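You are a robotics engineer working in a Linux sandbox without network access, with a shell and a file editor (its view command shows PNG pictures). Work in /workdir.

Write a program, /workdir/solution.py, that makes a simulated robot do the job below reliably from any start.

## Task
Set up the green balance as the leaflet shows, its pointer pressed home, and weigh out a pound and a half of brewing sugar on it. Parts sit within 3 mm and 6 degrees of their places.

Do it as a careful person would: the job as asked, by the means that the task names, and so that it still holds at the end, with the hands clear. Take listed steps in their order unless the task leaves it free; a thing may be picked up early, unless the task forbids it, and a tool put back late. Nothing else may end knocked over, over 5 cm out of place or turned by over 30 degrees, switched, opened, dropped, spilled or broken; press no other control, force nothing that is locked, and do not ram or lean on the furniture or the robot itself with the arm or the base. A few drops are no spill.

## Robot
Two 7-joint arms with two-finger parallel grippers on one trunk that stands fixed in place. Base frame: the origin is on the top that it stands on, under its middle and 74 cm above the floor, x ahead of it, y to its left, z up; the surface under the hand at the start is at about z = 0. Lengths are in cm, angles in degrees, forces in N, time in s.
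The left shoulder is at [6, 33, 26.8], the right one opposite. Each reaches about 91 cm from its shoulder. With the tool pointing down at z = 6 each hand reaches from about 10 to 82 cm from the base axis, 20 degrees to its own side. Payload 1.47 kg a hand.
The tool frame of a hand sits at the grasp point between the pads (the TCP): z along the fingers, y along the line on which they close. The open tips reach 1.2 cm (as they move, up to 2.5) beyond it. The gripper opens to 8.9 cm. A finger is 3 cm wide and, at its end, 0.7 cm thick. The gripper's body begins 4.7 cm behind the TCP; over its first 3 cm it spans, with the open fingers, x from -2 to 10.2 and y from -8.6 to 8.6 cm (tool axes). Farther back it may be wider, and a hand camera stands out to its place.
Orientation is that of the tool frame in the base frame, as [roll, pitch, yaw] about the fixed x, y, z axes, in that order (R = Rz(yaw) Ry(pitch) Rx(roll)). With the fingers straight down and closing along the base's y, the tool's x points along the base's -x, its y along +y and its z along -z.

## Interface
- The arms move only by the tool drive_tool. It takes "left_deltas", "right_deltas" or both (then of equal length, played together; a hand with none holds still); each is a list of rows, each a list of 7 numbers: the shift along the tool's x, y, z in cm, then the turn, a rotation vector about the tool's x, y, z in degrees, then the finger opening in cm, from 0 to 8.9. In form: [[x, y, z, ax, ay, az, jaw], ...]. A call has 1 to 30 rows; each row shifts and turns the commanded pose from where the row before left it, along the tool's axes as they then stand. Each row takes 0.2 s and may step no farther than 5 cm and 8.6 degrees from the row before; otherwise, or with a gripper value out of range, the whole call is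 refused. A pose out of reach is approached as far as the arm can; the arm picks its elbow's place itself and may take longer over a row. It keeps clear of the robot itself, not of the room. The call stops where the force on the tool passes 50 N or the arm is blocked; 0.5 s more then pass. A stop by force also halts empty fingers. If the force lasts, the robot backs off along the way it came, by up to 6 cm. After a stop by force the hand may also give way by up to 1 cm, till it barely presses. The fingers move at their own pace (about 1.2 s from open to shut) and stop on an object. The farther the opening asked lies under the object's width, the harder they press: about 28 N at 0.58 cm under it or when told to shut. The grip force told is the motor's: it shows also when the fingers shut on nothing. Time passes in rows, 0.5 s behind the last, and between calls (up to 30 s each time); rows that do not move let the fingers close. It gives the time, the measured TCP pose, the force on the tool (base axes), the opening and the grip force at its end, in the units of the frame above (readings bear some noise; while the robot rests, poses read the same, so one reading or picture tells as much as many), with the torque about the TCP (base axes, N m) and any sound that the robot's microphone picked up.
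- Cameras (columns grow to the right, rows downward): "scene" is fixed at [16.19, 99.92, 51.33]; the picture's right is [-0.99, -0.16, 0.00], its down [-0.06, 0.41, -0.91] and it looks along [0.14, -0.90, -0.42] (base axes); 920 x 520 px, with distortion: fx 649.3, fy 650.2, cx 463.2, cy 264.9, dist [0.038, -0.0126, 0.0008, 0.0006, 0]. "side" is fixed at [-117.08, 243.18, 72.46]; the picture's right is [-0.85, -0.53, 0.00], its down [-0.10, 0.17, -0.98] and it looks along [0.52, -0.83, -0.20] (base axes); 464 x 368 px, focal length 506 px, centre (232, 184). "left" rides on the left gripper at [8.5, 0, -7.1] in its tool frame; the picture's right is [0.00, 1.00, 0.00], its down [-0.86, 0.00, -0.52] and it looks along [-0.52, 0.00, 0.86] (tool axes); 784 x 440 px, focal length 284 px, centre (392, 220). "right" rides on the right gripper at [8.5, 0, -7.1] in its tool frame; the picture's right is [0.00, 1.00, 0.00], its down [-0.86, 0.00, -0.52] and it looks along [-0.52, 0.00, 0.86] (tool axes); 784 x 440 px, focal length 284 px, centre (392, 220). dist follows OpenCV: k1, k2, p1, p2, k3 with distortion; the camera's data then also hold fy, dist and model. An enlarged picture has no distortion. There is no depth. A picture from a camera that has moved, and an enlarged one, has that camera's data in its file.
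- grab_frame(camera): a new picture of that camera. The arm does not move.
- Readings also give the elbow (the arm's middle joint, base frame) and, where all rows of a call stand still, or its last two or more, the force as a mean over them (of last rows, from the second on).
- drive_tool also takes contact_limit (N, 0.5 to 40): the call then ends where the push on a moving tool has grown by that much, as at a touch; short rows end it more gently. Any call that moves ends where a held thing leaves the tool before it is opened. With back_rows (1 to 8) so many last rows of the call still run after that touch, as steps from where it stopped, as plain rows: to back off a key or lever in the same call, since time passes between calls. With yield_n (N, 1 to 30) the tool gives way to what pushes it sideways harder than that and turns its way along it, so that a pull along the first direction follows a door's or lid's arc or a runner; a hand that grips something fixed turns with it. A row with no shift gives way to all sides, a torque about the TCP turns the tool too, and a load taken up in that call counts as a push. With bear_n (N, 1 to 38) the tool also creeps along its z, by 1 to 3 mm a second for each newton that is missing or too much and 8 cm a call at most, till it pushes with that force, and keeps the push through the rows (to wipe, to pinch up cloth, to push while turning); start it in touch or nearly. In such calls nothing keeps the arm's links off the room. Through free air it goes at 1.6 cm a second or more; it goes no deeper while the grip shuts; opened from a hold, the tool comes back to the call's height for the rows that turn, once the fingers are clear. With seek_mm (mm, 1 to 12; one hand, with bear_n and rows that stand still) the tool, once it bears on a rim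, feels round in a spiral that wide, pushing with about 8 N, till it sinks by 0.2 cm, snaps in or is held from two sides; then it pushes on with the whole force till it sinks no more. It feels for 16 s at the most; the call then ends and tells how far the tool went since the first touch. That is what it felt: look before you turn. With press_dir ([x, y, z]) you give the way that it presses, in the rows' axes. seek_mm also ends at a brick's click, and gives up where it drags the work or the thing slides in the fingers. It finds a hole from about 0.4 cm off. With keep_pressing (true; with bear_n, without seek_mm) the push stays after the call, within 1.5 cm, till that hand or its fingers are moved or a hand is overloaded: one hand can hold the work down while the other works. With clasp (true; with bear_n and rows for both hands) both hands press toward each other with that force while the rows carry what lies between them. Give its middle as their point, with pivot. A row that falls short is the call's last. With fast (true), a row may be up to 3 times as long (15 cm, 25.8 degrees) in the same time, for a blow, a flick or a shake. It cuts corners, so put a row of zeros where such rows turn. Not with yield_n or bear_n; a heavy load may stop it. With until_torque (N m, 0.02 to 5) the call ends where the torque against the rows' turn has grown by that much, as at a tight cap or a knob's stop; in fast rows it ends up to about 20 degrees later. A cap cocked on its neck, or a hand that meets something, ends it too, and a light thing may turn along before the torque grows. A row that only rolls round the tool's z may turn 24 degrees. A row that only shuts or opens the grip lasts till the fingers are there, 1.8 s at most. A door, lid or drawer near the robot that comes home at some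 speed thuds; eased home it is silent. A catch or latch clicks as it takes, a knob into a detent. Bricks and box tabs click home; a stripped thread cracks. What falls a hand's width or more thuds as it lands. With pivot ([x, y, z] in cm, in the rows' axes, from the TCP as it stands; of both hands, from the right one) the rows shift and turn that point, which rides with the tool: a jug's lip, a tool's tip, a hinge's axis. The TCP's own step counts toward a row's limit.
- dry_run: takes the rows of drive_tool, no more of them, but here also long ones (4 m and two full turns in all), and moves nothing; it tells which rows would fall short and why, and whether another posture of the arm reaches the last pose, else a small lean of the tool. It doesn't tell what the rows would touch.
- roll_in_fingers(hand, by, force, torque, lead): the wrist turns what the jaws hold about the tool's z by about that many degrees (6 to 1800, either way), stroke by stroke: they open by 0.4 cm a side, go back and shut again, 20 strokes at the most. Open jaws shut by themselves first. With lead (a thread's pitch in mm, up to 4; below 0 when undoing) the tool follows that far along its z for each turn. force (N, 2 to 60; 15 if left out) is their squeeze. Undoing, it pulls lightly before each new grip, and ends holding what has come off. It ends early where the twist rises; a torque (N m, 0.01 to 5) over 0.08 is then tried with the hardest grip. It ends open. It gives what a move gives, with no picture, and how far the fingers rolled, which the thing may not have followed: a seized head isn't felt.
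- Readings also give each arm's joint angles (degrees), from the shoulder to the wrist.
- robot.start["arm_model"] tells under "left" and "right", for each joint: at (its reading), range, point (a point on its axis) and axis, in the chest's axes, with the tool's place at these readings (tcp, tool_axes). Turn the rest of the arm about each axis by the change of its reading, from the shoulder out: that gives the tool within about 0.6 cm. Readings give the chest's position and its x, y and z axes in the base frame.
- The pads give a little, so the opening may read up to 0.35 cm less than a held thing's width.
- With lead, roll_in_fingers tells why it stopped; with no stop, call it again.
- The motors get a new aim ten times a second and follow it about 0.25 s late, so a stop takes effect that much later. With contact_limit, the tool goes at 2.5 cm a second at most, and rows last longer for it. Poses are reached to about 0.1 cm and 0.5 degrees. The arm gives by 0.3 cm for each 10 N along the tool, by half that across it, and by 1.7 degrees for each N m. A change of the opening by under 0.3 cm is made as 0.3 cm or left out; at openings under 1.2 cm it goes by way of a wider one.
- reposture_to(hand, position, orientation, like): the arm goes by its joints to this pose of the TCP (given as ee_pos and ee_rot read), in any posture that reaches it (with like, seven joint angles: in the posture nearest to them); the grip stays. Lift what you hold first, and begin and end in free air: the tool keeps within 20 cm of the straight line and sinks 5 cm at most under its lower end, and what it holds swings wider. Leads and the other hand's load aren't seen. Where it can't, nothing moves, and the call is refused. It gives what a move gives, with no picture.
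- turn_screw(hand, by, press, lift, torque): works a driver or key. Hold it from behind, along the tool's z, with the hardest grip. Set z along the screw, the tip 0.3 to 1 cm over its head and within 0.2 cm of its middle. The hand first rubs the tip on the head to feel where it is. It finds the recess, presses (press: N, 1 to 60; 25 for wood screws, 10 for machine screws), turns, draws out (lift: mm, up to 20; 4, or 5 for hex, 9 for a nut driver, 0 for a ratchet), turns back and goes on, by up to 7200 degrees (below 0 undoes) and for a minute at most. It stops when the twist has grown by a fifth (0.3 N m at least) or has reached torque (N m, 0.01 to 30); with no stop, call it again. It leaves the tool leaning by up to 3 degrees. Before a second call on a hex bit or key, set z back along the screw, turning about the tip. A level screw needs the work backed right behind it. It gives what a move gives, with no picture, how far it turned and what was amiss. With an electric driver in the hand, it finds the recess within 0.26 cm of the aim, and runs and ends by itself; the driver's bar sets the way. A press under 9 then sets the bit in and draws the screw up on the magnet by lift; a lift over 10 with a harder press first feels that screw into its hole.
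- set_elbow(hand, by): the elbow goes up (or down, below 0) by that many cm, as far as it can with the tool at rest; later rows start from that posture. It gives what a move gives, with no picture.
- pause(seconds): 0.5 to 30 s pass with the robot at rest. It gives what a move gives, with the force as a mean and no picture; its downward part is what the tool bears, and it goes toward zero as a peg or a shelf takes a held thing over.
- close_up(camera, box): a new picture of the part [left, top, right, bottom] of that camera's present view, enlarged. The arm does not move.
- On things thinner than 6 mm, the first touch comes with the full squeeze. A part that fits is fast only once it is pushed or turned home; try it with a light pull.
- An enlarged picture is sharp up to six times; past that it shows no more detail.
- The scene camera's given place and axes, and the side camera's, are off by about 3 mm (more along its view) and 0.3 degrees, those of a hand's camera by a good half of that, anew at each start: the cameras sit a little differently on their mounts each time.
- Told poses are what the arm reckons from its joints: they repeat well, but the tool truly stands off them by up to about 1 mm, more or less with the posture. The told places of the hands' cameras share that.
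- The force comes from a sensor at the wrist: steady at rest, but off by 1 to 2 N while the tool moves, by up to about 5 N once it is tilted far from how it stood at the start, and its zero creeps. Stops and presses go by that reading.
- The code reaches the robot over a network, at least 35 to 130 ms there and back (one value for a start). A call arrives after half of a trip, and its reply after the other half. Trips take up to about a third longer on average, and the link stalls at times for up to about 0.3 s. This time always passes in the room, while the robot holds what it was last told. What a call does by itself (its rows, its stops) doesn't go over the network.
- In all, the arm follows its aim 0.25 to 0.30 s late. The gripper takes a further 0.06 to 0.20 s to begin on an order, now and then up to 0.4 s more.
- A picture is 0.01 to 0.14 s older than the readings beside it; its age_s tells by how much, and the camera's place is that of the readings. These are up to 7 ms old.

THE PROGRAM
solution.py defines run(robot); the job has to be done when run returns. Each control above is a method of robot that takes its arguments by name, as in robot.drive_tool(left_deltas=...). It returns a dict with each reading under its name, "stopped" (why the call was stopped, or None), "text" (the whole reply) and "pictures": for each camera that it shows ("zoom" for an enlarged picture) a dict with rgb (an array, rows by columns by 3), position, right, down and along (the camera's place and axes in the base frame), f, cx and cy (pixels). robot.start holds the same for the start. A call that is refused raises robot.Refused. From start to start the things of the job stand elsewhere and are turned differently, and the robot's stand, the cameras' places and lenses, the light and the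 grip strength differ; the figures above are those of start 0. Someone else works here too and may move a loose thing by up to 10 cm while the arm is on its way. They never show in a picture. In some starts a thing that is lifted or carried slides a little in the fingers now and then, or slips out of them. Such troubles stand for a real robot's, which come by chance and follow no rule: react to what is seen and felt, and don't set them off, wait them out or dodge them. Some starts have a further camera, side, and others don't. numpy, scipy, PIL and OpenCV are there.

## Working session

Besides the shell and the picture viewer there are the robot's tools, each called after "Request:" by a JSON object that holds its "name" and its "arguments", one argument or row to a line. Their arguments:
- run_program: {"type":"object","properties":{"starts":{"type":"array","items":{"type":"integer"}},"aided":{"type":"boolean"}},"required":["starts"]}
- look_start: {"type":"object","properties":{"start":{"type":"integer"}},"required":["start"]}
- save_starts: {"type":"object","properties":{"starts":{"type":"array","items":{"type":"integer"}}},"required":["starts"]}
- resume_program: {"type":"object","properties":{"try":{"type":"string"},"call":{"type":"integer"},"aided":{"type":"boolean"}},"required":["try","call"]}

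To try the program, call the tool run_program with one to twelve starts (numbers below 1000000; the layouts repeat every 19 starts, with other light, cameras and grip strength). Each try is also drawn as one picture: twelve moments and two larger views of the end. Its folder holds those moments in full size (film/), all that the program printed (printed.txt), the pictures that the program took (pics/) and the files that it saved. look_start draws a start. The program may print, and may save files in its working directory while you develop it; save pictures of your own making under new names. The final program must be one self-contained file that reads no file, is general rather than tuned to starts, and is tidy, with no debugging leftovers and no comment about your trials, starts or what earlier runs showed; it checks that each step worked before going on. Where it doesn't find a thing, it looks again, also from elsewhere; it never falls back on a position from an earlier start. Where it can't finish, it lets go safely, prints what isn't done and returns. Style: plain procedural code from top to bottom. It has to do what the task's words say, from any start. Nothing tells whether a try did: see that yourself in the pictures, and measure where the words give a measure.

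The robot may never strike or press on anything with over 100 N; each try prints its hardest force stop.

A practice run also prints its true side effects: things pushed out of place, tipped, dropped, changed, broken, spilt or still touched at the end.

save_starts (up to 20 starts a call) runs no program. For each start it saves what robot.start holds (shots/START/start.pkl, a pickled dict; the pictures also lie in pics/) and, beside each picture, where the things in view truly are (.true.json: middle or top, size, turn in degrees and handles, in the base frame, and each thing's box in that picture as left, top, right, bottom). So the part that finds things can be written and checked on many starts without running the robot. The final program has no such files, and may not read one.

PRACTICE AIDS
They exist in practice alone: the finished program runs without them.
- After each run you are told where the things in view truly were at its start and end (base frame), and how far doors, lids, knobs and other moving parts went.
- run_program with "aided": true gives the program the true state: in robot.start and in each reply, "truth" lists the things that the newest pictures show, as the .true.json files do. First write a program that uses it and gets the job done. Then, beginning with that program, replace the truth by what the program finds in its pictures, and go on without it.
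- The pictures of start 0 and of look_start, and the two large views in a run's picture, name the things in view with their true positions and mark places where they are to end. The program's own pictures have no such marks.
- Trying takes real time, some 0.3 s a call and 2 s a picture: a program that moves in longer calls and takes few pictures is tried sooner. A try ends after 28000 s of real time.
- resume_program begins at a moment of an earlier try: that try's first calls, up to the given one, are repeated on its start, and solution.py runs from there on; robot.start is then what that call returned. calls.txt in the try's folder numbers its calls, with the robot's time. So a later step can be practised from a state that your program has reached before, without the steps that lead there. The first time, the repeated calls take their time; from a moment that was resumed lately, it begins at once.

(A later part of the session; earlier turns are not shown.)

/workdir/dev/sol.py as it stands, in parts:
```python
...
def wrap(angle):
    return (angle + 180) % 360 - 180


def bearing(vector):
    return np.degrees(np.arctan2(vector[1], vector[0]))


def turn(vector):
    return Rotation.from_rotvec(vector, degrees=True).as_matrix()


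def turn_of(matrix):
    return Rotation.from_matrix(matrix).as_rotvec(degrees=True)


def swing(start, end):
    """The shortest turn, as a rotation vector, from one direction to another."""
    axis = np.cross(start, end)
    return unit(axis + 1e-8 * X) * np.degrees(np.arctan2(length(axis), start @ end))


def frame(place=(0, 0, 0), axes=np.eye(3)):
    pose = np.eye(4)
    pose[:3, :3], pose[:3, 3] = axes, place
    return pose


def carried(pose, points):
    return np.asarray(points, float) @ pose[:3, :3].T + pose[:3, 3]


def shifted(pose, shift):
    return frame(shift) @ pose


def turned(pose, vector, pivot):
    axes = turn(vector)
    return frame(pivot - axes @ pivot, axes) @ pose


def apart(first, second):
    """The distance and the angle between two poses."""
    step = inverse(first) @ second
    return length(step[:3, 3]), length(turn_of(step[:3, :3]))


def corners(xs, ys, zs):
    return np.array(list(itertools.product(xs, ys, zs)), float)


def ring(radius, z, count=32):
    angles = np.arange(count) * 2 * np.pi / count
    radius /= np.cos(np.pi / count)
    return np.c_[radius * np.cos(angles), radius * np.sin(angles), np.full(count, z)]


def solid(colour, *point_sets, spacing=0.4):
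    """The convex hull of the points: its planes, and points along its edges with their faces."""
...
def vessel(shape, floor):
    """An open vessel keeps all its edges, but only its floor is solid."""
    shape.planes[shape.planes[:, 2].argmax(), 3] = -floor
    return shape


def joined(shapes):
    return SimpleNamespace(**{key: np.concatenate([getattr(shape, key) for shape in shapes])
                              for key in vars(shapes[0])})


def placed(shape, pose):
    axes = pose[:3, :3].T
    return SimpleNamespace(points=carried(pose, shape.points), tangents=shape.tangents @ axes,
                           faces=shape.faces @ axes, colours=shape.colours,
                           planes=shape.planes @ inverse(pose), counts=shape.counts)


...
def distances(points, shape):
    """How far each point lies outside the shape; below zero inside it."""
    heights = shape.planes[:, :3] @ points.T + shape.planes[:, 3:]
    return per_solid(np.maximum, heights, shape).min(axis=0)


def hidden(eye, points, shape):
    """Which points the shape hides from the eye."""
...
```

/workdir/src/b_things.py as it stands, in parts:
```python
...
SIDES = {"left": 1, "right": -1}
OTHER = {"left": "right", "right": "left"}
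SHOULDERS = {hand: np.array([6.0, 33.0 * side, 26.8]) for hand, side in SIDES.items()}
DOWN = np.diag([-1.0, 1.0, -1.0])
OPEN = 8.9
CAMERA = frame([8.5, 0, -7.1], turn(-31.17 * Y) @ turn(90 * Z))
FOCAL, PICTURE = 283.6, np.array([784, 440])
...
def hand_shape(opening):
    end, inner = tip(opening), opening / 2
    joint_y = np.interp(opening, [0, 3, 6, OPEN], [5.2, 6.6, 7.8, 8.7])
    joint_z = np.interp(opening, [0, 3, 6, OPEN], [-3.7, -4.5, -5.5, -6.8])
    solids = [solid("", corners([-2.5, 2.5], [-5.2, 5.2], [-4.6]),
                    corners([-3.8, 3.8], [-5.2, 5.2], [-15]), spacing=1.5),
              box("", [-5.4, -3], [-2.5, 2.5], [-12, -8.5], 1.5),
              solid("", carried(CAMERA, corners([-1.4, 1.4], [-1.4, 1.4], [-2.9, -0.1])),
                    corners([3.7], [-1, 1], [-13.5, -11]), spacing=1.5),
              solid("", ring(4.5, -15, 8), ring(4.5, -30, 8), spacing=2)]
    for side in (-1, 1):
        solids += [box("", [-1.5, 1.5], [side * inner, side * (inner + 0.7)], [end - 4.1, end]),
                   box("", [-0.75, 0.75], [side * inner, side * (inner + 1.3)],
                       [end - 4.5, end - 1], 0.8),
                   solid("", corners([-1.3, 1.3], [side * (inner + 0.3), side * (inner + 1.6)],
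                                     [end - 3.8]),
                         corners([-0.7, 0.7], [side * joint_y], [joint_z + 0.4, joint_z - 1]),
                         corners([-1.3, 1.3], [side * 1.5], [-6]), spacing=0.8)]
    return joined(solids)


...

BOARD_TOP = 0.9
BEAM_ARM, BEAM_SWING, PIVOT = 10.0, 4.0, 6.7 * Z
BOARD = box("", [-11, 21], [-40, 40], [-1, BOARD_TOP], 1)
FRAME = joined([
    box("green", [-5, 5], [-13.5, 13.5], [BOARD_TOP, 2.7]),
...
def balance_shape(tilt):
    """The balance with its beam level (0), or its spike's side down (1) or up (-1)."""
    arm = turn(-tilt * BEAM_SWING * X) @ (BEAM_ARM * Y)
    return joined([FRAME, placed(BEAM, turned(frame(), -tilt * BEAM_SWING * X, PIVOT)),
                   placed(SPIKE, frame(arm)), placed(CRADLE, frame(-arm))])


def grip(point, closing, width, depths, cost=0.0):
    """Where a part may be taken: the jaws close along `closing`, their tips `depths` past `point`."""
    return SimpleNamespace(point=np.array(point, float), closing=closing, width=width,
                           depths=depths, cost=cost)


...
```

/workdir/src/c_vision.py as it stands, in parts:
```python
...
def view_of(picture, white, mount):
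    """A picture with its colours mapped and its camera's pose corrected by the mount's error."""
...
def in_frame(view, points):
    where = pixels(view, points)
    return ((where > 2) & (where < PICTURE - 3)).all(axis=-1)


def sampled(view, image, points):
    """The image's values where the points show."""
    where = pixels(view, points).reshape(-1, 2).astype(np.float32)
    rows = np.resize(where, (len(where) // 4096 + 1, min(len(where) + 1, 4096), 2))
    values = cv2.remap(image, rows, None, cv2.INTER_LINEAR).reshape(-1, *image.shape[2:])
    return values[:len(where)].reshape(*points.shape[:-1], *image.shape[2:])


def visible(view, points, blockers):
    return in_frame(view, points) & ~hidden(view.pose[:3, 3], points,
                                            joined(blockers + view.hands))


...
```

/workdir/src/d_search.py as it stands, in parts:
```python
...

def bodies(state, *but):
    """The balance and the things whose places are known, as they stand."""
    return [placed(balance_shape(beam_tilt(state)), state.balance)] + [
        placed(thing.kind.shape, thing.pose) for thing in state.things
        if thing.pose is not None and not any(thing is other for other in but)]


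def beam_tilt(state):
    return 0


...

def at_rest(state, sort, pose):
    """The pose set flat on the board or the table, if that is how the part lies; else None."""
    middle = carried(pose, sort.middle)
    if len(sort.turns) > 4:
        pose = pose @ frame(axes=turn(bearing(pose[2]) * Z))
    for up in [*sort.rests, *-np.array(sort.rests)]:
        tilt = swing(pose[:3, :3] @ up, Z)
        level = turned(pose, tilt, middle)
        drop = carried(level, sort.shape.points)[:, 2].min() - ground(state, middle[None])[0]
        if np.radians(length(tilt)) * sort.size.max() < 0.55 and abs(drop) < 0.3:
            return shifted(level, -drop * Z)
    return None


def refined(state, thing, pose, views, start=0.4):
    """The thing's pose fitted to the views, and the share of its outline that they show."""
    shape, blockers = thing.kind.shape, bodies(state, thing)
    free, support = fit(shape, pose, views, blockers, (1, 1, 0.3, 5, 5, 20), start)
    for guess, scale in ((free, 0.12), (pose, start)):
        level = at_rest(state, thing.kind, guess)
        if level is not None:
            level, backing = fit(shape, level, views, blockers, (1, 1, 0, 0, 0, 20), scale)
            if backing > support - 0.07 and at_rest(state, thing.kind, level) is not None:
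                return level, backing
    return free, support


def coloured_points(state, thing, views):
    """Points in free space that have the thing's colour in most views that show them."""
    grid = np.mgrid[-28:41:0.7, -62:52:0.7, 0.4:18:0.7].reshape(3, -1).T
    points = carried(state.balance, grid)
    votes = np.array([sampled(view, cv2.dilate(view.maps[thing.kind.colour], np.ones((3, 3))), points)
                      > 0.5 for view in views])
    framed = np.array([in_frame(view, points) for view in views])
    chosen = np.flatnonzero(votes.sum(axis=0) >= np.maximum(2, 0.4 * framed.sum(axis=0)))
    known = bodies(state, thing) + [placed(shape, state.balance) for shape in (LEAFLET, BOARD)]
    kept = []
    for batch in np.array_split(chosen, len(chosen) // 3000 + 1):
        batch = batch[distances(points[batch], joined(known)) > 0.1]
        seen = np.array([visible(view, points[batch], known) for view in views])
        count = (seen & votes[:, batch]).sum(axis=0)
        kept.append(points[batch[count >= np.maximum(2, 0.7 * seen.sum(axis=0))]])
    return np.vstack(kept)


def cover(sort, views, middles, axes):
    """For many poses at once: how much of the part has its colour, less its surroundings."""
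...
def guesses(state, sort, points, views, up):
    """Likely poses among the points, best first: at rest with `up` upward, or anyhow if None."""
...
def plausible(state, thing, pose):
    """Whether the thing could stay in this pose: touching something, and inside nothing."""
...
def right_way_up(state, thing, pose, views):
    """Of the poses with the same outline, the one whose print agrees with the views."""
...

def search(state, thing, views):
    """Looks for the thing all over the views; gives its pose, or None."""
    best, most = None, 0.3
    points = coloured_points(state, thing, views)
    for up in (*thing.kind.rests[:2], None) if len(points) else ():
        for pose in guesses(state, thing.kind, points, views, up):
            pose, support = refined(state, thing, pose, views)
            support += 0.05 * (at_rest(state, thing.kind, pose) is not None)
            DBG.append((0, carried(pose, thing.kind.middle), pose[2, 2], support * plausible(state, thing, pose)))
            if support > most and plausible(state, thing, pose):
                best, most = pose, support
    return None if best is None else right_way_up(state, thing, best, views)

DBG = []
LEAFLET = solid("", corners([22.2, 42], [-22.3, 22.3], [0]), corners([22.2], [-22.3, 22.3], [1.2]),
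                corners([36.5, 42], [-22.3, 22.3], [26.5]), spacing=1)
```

```bash
cd /workdir && python - <<'E'
p='src/b_things.py';s=open(p).read()
s=s.replace('''        solids += [box("", [-1.5, 1.5], [side * inner, side * (inner + 0.7)], [end - 4.1, end]),
''','''        pad = [side * inner, side * (inner + 0.7)]
        solids += [solid("", corners([-1.5, 1.5], pad, [end - 4.1, end - 0.15]),
                         corners([-1.35, 1.35], pad, [end])),
''')
a=s.index('def grip(')
s=s[:a]+'''def grip(point, closing, width, bites, cost=0.0):
    """Where a part may be taken. The jaws close along `closing`; a bite tells how far their tips
    go past the point, and how far off the pads' middle it lies. Earlier bites are better."""
    return SimpleNamespace(point=np.array(point, float), closing=closing, width=width,
                           bites=bites, cost=cost)


def patch(points, normal, colour, share):
    """A stretch of a part's surface, and the share of it that has the colour."""
    return SimpleNamespace(points=points + 0.05 * normal, normal=normal, colour=colour, share=share)


def kind(shape, grips, turns=ROUND, rests=(Z, X), flips=(), patches=()):
    """A sort of part: the turns about its axis that change nothing, which of its directions may
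    point up at rest, and the flips that only its patches tell apart."""
    low, high = shape.points.min(axis=0), shape.points.max(axis=0)
    return SimpleNamespace(shape=shape, colour=shape.colours[0], middle=(low + high) / 2,
                           size=high - low, grips=grips, turns=turns, rests=rests, flips=flips,
                           patches=patches)


def spokes(step, span=180):
    return [turn(angle * Z) @ Y for angle in range(0, span, step)]


def disc(radii, z):
    return np.vstack([ring(radius, z, 48) for radius in radii])


def weight_kind(radius, height):
    bites = ((0.5, 0), (0.15, 0), (0.2, 0.6))
    radii = np.linspace(0.9, radius - 0.4, 8)
    return kind(solid("dark", ring(radius, 0), ring(radius, height)),
                [grip(height / 2 * Z, spoke, 2 * radius, bites) for spoke in spokes(15)],
                flips=[180 * Y], patches=[patch(disc(radii, height), Z, "cream", 0.12),
                                          patch(disc(radii, 0), -Z, "cream", 0.0)])


def pack_kind(colour, height):
    patches = [patch(disc([1.6, 1.9], height), Z, colour, 0.0),
               patch(disc([1.6, 1.9], 0), -Z, colour, 1.0)]
    for side in spokes(90, 360):
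        row = 2.55 * side + np.outer(np.linspace(-2.2, 2.2, 20), np.cross(Z, side))
        patches += [patch(row + 0.67 * height * Z, side, colour, 0.0),
                    patch(row + 0.33 * height * Z, side, colour, 0.8)]
    grips = [grip(z * Z, spoke, 5.3, ((1.5, 0), (0.3, 0)), cost) for spoke in spokes(90)
             for z, cost in ((height - 2.2, 0), (height / 2 + 1, 0.1), (2.5, 1))]
    return kind(box(colour, [-2.55, 2.55], [-2.55, 2.55], [0, height]), grips, (0, 90, 180, 270),
                (Z, X, Y), [180 * Y], patches)


def plate_kind():
    quarters = [angle * X for angle in (0, 90, 180, 270)]
    patches = []
    for side in (-1, 1):
        scale = corners([0.2 * side], np.linspace(-2, 2, 60), np.linspace(3.2, 5.4, 16))
        for quarter, share in zip(quarters, (0.14, 0.07, 0.0, 0.07)):
            patches.append(patch(carried(turned(frame(), quarter, 2.9 * Z), scale), side * X,
                                 "dark", share))
    grips = [grip((0, 0, 4.0), X, 0.4, ((1.2, 0), (0.2, 0))),
             grip((0, 0, 4.0), Y, 6.0, ((0.6, 0), (0.12, 0), (0, 1.0)), 1),
             *(grip(point, X, 0.4, ((0.8, 0), (0, 0)), 0.5)
               for point in ((0, 1.5, 3.8), (0, -1.5, 3.8), (0, 0, 1.6)))]
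    return kind(box("cream", [-0.2, 0.2], [-3, 3], [0, 5.8]), grips, (0, 180), (X,), quarters[1:],
                patches)


def pointer_kind():
    hub = solid("red", ring(0.72, 0, 16), ring(0.72, 1.62, 16), ring(0.27, 2.12, 16), spacing=0.2)
    needle = solid("red", ring(0.27, 2.12, 16), ring(0.08, 5.6, 16), spacing=0.2)
    bites = ((0.5, 0), (0.2, 0), (0.2, 0.6), (0.2, 0.9), (0, 0), (0, 0.3), (0, 0.6), (0, 0.8))
    return kind(joined([hub, needle]), [grip(0.85 * Z, spoke, 1.4, bites) for spoke in spokes(30)],
                rests=(X,))


def dish_kind():
    bites = ((0.5, 0), (0.1, 0), (-0.1, 0.6))
    return kind(vessel(solid("brass", ring(4.55, 0.05), ring(4.58, 1.7)), 0.4),
                [grip(4.4 * spoke + 1.1 * Z, spoke, 0.55, bites) for spoke in spokes(15, 360)],
                rests=(Z,))


def pan_kind():
    rounded = [ring(0.6, z, 12) + corner for z in (0, 3) for corner in corners([-9, 9], [-3, 3], [0])]
    bites = ((0.7, 0), (0.2, 0))
    grips = [grip((x, 0, 2), Y, 7.4, bites, abs(x) / 30) for x in (-3.5, 0, 3.5)]
    grips += [grip((x, y, 2), Y, 0.4, bites, 2) for x in (-3.5, 0, 3.5) for y in (-3.5, 3.5)]
    return kind(vessel(solid("brass", *rounded), 0.4), grips, (0, 180), (Z,))


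def thing_of(name, sort, seat=None, mouth=0.0, pounds=0.0):
    """A thing on the bench. A part has a seat on the level balance, which it goes straight down
    into from the height `mouth`."""
    return SimpleNamespace(name=name, kind=sort, seat=seat, mouth=mouth, pounds=pounds,
                           pose=None, last_seen=None, seated=False)


def kit():
    """The parts in the leaflet's order, then the things that are to stay where they are."""
    pack = pack_kind("orange", 11.8)
    return [thing_of("scale plate", plate_kind(), (2.8, 0, 8.4), 9.6),
            thing_of("pointer", pointer_kind(), (0, 0, 7.35), 8.6),
            thing_of("weight dish", dish_kind(), (0, BEAM_ARM, 8.9), 14.7, 0.4),
            thing_of("pan", pan_kind(), (0, -BEAM_ARM, 8.9), 10.2, 0.4),
            thing_of("one-pound weight", weight_kind(2.9, 2.5), (0, BEAM_ARM, 9.3), 14.7, 1.0),
            thing_of("half-pound weight", weight_kind(2.3, 2.0), (0, BEAM_ARM, 11.8), 14.7, 0.5),
            thing_of("first pack of brewing sugar", pack, (6, -BEAM_ARM, 9.3), 11.9, 0.5),
            thing_of("second pack of brewing sugar", pack, (0, -BEAM_ARM, 9.3), 11.9, 0.5),
            thing_of("third pack of brewing sugar", pack, (-6, -BEAM_ARM, 9.3), 11.9, 0.5),
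            thing_of("quarter-pound weight", weight_kind(1.8, 1.7)),
            thing_of("pack of granulated sugar", pack_kind("blue", 9.6))]


'''
s=s.replace('''BOARD_TOP = 0.9
''','''BOARD_TOP = 0.9
ROUND = range(0, 360, 15)
''')
s=s.replace('''FRAME = joined([''','''LEAFLET = solid("", corners([22.2, 42], [-22.3, 22.3], [0, 1.2]),
                corners([36.5, 42], [-22.3, 22.3], [26.5]), spacing=1)
FRAME = joined([''')
open(p,'w').write(s)

p='src/d_search.py';s=open(p).read()
s=s[:s.index('DBG = []')]+'DBG = []\n\n\n'
s=s.replace('''def beam_tilt(state):
    return 0
''','''def beam_tilt(state, *more):
    """Which way the seated parts, and these as well, tip the beam."""
    loads = [thing.pounds * thing.seat[1] for thing in state.things
             if thing.seated or among(thing, more)]
    return int(np.sign(round(sum(loads), 3)))


def seat_pose(state, part, tilt):
    rise = -tilt * part.seat[1] * np.sin(np.radians(BEAM_SWING))
    return state.balance @ frame(part.seat + rise * Z)
''')
s=s.replace('''def bodies(state, *but):''','''def among(thing, things):
    return any(thing is other for other in things)


def bodies(state, *but):''').replace("not any(thing is other for other in but)","not among(thing, but)")
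s=s.replace('''    middle = carried(pose, sort.middle)
    if len(sort.turns) > 4:
        pose = pose @ frame(axes=turn(bearing(pose[2]) * Z))
''','''    pose, middle = rolled_up(sort, pose), carried(pose, sort.middle)
''').replace('''def at_rest(''','''def rolled_up(sort, pose):
    """A round part's pose, turned about its axis so that its y lies level."""
    return pose @ frame(axes=turn(bearing(pose[2]) * Z)) if sort.turns is ROUND else pose


def at_rest(''')
s=s.replace("    return free, support\n","    return rolled_up(thing.kind, free), support\n")
s=s.replace('''        seen = np.array([visible(view, points[batch], known) for view in views])
''','''        seen = np.array([visible(view, points[batch], known) for view in views])
        if thing.kind.colour == "cream":
            for view, row in zip(views, seen):
                eye = view.pose[:3, 3]
                behind = eye + (points[batch] - eye) * eye[2] / (eye[2] - points[batch, 2:])
                row &= ~hidden(eye, behind, state.room)
''').replace("bodies(state, thing) + [placed(shape, state.balance) for shape in (LEAFLET, BOARD)]","bodies(state, thing) + [placed(BOARD, state.balance), state.room]")
a=s.index('def search');b=s.index('DBG = []')
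s=s[:a]+'''def search(state, thing, views, hints=()):
    """Looks for the thing at the hinted poses and all over the views; gives its pose, or None."""
    points = coloured_points(state, thing, views)
    poses = list(hints)
    for up in (Z, X, None) if len(points) else ():
        poses += guesses(state, thing.kind, points, views, up)
    best, most = None, FOUND
    for pose in poses:
        pose, support = refined(state, thing, pose, views)
        support += 0.05 * (at_rest(state, thing.kind, pose) is not None)
        DBG.append((0, carried(pose, thing.kind.middle), pose[2, 2], support * plausible(state, thing, pose)))
        if support > most and plausible(state, thing, pose):
            best, most = pose, support
    if best is not None and at_rest(state, thing.kind, best) is None:
        for axis in spokes(60, 360):
            pose = turned(best, 12 * axis, carried(best, thing.kind.middle))
            pose, support = refined(state, thing, pose, views)
            if support > most and plausible(state, thing, pose):
                best, most = pose, support
    return None if best is None else right_way_up(state, thing, best, views)

'''+s[b:]
s=s.replace('''def among(''','''FOUND = 0.3


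def among(''',1)
open(p,'w').write(s)
E
cat > src/e_motion.py <<'E'
# ---------------------------------------------------------------------------------------------
# Moving the hands
# ---------------------------------------------------------------------------------------------

TRAVEL_FLOOR = 14.0
ROBOT = joined([solid("", ring(radius, 0, 12) + foot, ring(radius, 60, 12) + foot, spacing=2)
                for radius, foot in ((8, [0, 0, 0]), (8, [6, 33, 0]), (8, [6, -33, 0]))])


def tool(state, hand):
    """The measured pose of the hand."""
    axes = Rotation.from_euler("xyz", state.reading[hand + "_ee_rot"], degrees=True).as_matrix()
    return frame(state.reading[hand + "_ee_pos"] + state.skew[hand], axes)


def hand_body(state, hand):
    opening = np.clip(round(state.reading[hand + "_width"], 1), 0, OPEN)
    return placed(hand_shape(opening), tool(state, hand))


def polar(hand, pose):
    """A pose as reach, azimuth and height about the shoulder, yaw, and lean (three numbers).
    The yaw is counted within the stretch that the wrist can turn through."""
    out = pose[:3, 3] - SHOULDERS[hand]
    lean = swing(Z, -pose[:3, 2])
    middle = bearing(out) + 170 * SIDES[hand]
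    yaw = middle + wrap(bearing(turn(-lean) @ -pose[:3, 0]) - middle)
    return np.r_[length(out[:2]), bearing(out), out[2], yaw, lean]


def line(start, end, step=3.0, twist=7.0):
    distance, angle = apart(start, end)
    count = int(np.ceil(max(distance / step, angle / twist) - 1e-6))
    vector = turn_of(start[:3, :3].T @ end[:3, :3])
    return [frame(start[:3, 3] + share * (end - start)[:3, 3], start[:3, :3] @ turn(share * vector))
            for share in np.linspace(0, 1, count + 1)[1:]]


def arc(hand, start, end, step=3.0, twist=7.0):
    """Poses from start to end on a way round the shoulder."""
    first, last = polar(hand, start), polar(hand, end)
    change = last - first
    distance = length([change[0], np.radians(change[1]) * max(first[0], last[0]), change[2]])
    count = int(np.ceil(max(distance / step, (abs(change[3]) + length(change[4:])) / twist) - 1e-6))
    return [frame(SHOULDERS[hand] + turn(azimuth * Z) @ [reach, 0, height],
                  turn(lean) @ turn(yaw * Z) @ DOWN)
            for reach, azimuth, height, yaw, *lean in np.linspace(first, last, count + 1)[1:]]


def gap(body, obstacles):
    """The least distance between the body and the obstacles, as far as it is under 3 cm."""
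    low, high = body.points.min(axis=0) - 3, body.points.max(axis=0) + 3
    least = 3.0
    for other in obstacles:
        if distances(((low + high) / 2)[None], other)[0] < length(high - low) / 2:
            near = other.points[((other.points > low) & (other.points < high)).all(axis=1)]
            least = min(least, distances(body.points, other).min(),
                        distances(near, body).min(initial=3))
    return least


def surroundings(state, hand, *but):
    return bodies(state, *but) + [state.room, ROBOT,
                                  placed(hand_shape(OPEN), lookout(state, OTHER[hand]))]


def route(state, hand, start, end, moving, obstacles, step=3.0, twist=7.0):
    """Poses up, across and down again, as low as the moving shape keeps clear of the obstacles."""
    lowest = max(pose[2, 3] + max(0, TRAVEL_FLOOR - carried(pose, moving.points)[:, 2].min())
                 for pose in (start, end))
    for height in np.arange(lowest, max(lowest, 40) + 1, 2.5):
        first, last = (shifted(pose, (height - pose[2, 3]) * Z) for pose in (start, end))
        if all(gap(placed(moving, pose), obstacles) > 1 for pose in arc(hand, first, last, 3, 15)):
            break
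    return (line(start, first, step, twist) + arc(hand, first, last, step, twist)
            + line(last, end, step, twist))


def drive(state, hand, path, still=2, **options):
    """Moves the hand through the poses; gives why it was stopped, or None."""
    poses = [state.aim[hand], *path]
    poses += [poses[-1]] * still
    steps = [inverse(before) @ after for before, after in zip(poses, poses[1:])]
    rows = [np.r_[step[:3, 3], turn_of(step[:3, :3]), state.opening[hand]].tolist() for step in steps]
    for first in range(0, len(rows), 30):
        state.reading = state.robot.drive_tool(**{hand + "_deltas": rows[first:first + 30]}, **options)
        if state.reading["stopped"]:
            break
    distance, angle = apart(poses[-1], tool(state, hand))
    arrived = not state.reading["stopped"] and distance < 0.6 and angle < 3
    state.aim[hand] = poses[-1] if arrived else tool(state, hand)
    return state.reading["stopped"] or (None if arrived else "the hand fell short")


def move(state, hand, pose, step=3.0, **options):
    return drive(state, hand, line(state.aim[hand], pose, step), **options)


def rise(state, hand, height):
    return move(state, hand, shifted(state.aim[hand], height * Z), 1.5)


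def set_jaws(state, hand, opening):
    state.opening[hand] = float(np.clip(opening, 0, OPEN))
    drive(state, hand, [], 3)


def travel(state, hand, pose):
    """Takes the empty hand over everything to the pose."""
    return drive(state, hand, route(state, hand, state.aim[hand], pose, hand_shape(OPEN),
                                    surroundings(state, hand), 4.5, 8))


def eye_pose(hand, eye, roll=0.0):
    """The hand's pose that has its camera at the eye, looking down and a little ahead."""
    yaw = SIDES[hand] * max(0, SIDES[hand] * bearing(eye - SHOULDERS[hand]) + 15)
    axes = turn(roll * X) @ turn(yaw * Z) @ turn(20 * Y) @ DOWN
    return frame(eye - axes @ CAMERA[:3, 3], axes)


def lookout(state, hand):
    """Where the idle hand waits, with the balance in its camera's view."""
    return eye_pose(hand, carried(state.balance, [0, 34 * SIDES[hand], 37]), -20 * SIDES[hand])


def stand_aside(state, hand):
    if apart(state.aim[hand], lookout(state, hand))[0] > 1:
        state.opening[hand] = OPEN
        travel(state, hand, lookout(state, hand))


E
cat > src/f_look.py <<'E'
# ---------------------------------------------------------------------------------------------
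# Looking around
# ---------------------------------------------------------------------------------------------

def picture(state, hand, target=None, span=None):
    """A view from the hand's camera: all of it, or enlarged to `span` cm high around the target."""
    if target is None:
        state.reading = state.robot.grab_frame(camera=hand)
    else:
        local = carried(inverse(tool(state, hand) @ CAMERA), target)
        depth = max(local[2], 1)
        half = PICTURE / 2 * np.clip(span * FOCAL / depth / PICTURE[1], 1 / 6, 1)
        centre = np.clip(PICTURE / 2 + FOCAL * local[:2] / depth, half, PICTURE - half)
        state.reading = state.robot.close_up(
            camera=hand, box=np.r_[centre - half, centre + half].astype(int).tolist())
    view = view_of(state.reading["pictures"][hand if target is None else "zoom"],
                   state.white[hand], state.mount[hand])
    view.pose = shifted(view.pose, state.skew[hand])
    view.hands = [hand_body(state, side) for side in SIDES]
    return view


def view_from(state, hand, spot, target=None, span=None):
    """Takes the camera to a spot in the balance's frame and gives its view from there."""
    stand_aside(state, OTHER[hand])
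    state.opening[hand] = OPEN
    travel(state, hand, eye_pose(hand, carried(state.balance, spot)))
    return picture(state, hand, target, span)


def register(state, view, blockers):
    """Corrects the view's pose by what it shows of the balance."""
    fit(balance_shape(beam_tilt(state)), state.balance, [view], blockers, (0,) * 6, 0.2,
        camera_spread=(0.04, 0.04, 0.04, 0.05, 0.05, 0.05))


def find_balance(state):
    """Finds the balance by its green base, from one height after another."""
    for ahead, height in ((36, 48), (30, 56), (44, 54)):
        for hand, side in SIDES.items():
            drive(state, hand, arc(hand, state.aim[hand],
                                   eye_pose(hand, np.array([ahead, 24 * side, height])), 4.5, 8))
        views = [picture(state, hand) for hand in SIDES]
        grid = np.mgrid[5:75:0.5, -55:55:0.5, 2.7:3][:, :, :, 0].transpose(1, 2, 0)
        green = np.mean([sampled(view, view.maps["green"], grid) for view in views], axis=0)
        options = []
        for yaw in range(-40, 41, 4):
            local = np.abs(np.mgrid[-18:18.1:0.5, -18:18.1:0.5].transpose(1, 2, 0) @ turn(yaw * Z)[:2, :2])
            template = 2.0 * (local < [5, 13.5]).all(axis=2) - (local < [7, 15.5]).all(axis=2)
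            match = cv2.filter2D(green, -1, template, borderType=cv2.BORDER_CONSTANT)
            options.append((match.max(), yaw, *grid.reshape(-1, 3)[match.argmax(), :2]))
        _, yaw, x, y = max(options)
        state.balance, support = max(
            (fit(balance_shape(0), frame([x, y, 0], turn(yaw * Z)) @ frame(along * Y), views, [],
                 (2, 2, 0, 0, 0, 5), 0.8) for along in (-2, 0, 2)), key=lambda result: result[1])
        if support > FOUND:
            board = carried(state.balance, corners(range(-10, 21), range(-38, 39), [BOARD_TOP]))
            for hand, view in zip(SIDES, views):
                greys = sampled(view, view.rgb, board[in_frame(view, board)]) + 1
                state.white[hand] = state.white[hand] * np.median(greys / greys[:, 1:2], axis=0)
            state.room = placed(LEAFLET, state.balance)
            return True
    return False


def calibrate(state, hand):
    """Learns how the hand's camera sits and how the hand stands off, by viewing the balance with
    the wrist turned either way; gives views of the hand's half of the bench."""
    side = SIDES[hand]
    stand_aside(state, OTHER[hand])
    close = []
    for yaw, spot in ((180, (4, 3 * side, 28)), (180, (4, -6 * side, 40)), (10, (-4, 0, 28))):
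        axes = turn(yaw * side * Z) @ turn(10 * Y) @ DOWN
        travel(state, hand, frame(carried(state.balance, spot) - axes @ CAMERA[:3, 3], axes))
        close.append(picture(state, hand, carried(state.balance, 5 * Z), 19))
    wide = overview(state, hand)
    pose, _ = fit(balance_shape(0), state.balance, close + wide, [], (1, 1, 0, 0, 0, 0.3), 0.6,
                  camera_spread=(0.2, 0.2, 0.3, 0.2, 0.2, 0.2))
    state.mount[hand] = inverse(wide[0].told) @ wide[0].pose
    state.skew[hand] = state.balance[:3, 3] - pose[:3, 3]
    state.aim[hand] = shifted(state.aim[hand], state.skew[hand])
    state.balance = frame(state.balance[:3, 3], pose[:3, :3])
    for view in wide:
        view.pose = shifted(view.pose, state.skew[hand])
    return wide


def overview(state, hand):
    return [view_from(state, hand, (x, y * SIDES[hand], 46)) for x, y in ((12, 5), (-2, 18), (11, 35))]


def find_walls(state, views):
    """Adds a wall to the room on each side where the wood of the bench ends at a pale surface."""
    solids = [LEAFLET]
    for out, across, start in ((X, Y, 24), (Y, X, 42), (-Y, X, 42)):
        reaches = np.arange(start, start + 45, 0.5)
        along = np.r_[-50:-30, 30:45] if out is X else np.arange(-15, 15)
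        points = carried(state.balance, reaches[:, None, None] * out + along[:, None] * across)
        seen = np.array([visible(view, points.reshape(-1, 3), [state.room]) for view in views])
        pale = np.array([sampled(view, view.maps["cream"], points) for view in views])
        seen = seen.reshape(pale.shape)
        shares = (pale * seen).sum(axis=(0, 2)) / (seen.sum(axis=(0, 2)) + 1)
        wall = np.convolve(shares > 0.35, np.ones(8), "valid") == 8
        if wall.any():
            near = reaches[wall.argmax()] - 1.5
            solids.append(placed(box("", [near, near + 20], [-90, 90], [-5, 90], 30),
                                 frame(axes=turn(bearing(out) * Z))))
    state.room = placed(joined(solids), state.balance)


def note(thing, pose):
    thing.pose = pose
    if pose is not None:
        thing.last_seen = carried(pose, thing.kind.middle)


def find_missing(state, views):
    """Looks for every thing whose place isn't known, the large ones first."""
    for thing in sorted(state.things, key=lambda thing: -thing.kind.size.prod()):
        if thing.pose is None:
            note(thing, search(state, thing, views))


def nearer_hand(state, point):
    return "left" if carried(inverse(state.balance), point)[1] > -1 else "right"


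def views_around(state, point, span=None, spin=0):
    """Three views of the point from above, enlarged to the span or else wide."""
    hand = nearer_hand(state, point)
    x, y, _ = carried(inverse(state.balance), point)
    middle = np.array([np.clip(x - 2, -2, 10), SIDES[hand] * np.clip(SIDES[hand] * y, 0, 35), 41])
    spots = [middle + turn((spin + angle) * Z) @ X * [7, 13 * SIDES[hand], 0] for angle in (120, 240, 0)]
    return [view_from(state, hand, spot, point if span else None, span) for spot in spots]


def look_closely(state, thing, spin=0):
    """Measures the thing's pose from enlarged views of where it was last seen."""
    views = views_around(state, thing.last_seen, thing.kind.size.max() + 8, spin)
    hints = [] if thing.pose is None else [thing.pose]
    note(thing, search(state, thing, views, hints))


def locate(state, thing):
    """Finds the thing: where it was, then around there, then all over the bench."""
    for attempt in range(5):
        if attempt in (1, 3) and thing.last_seen is not None:
            find_missing(state, views_around(state, thing.last_seen, 40, 20 * attempt))
        elif attempt:
            find_missing(state, overview(state, "left") + overview(state, "right"))
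        if thing.pose is not None:
            look_closely(state, thing, 30 * attempt)
        if thing.pose is not None:
            return True
    return False


def has_moved(state, thing, view):
    """Whether the view shows that the thing is no longer where it was."""
    others = bodies(state, thing)
    if visible(view, carried(thing.pose, thing.kind.shape.points), others).mean() < 0.7:
        return False
    pose, support = fit(thing.kind.shape, thing.pose, [view], others, (0.5, 0.5, 0, 0, 0, 5))
    return support < 0.2 or length(carried(pose, thing.kind.middle) - thing.last_seen) > 0.8


def check_neighbours(state, thing):
    """Finds again those of the other loose things that have been moved."""
    view = picture(state, nearer_hand(state, thing.last_seen))
    for other in state.things:
        if other is not thing and other.pose is not None and not other.seated:
            if has_moved(state, other, view):
                locate(state, other)


E
```

```text
(no output)
```

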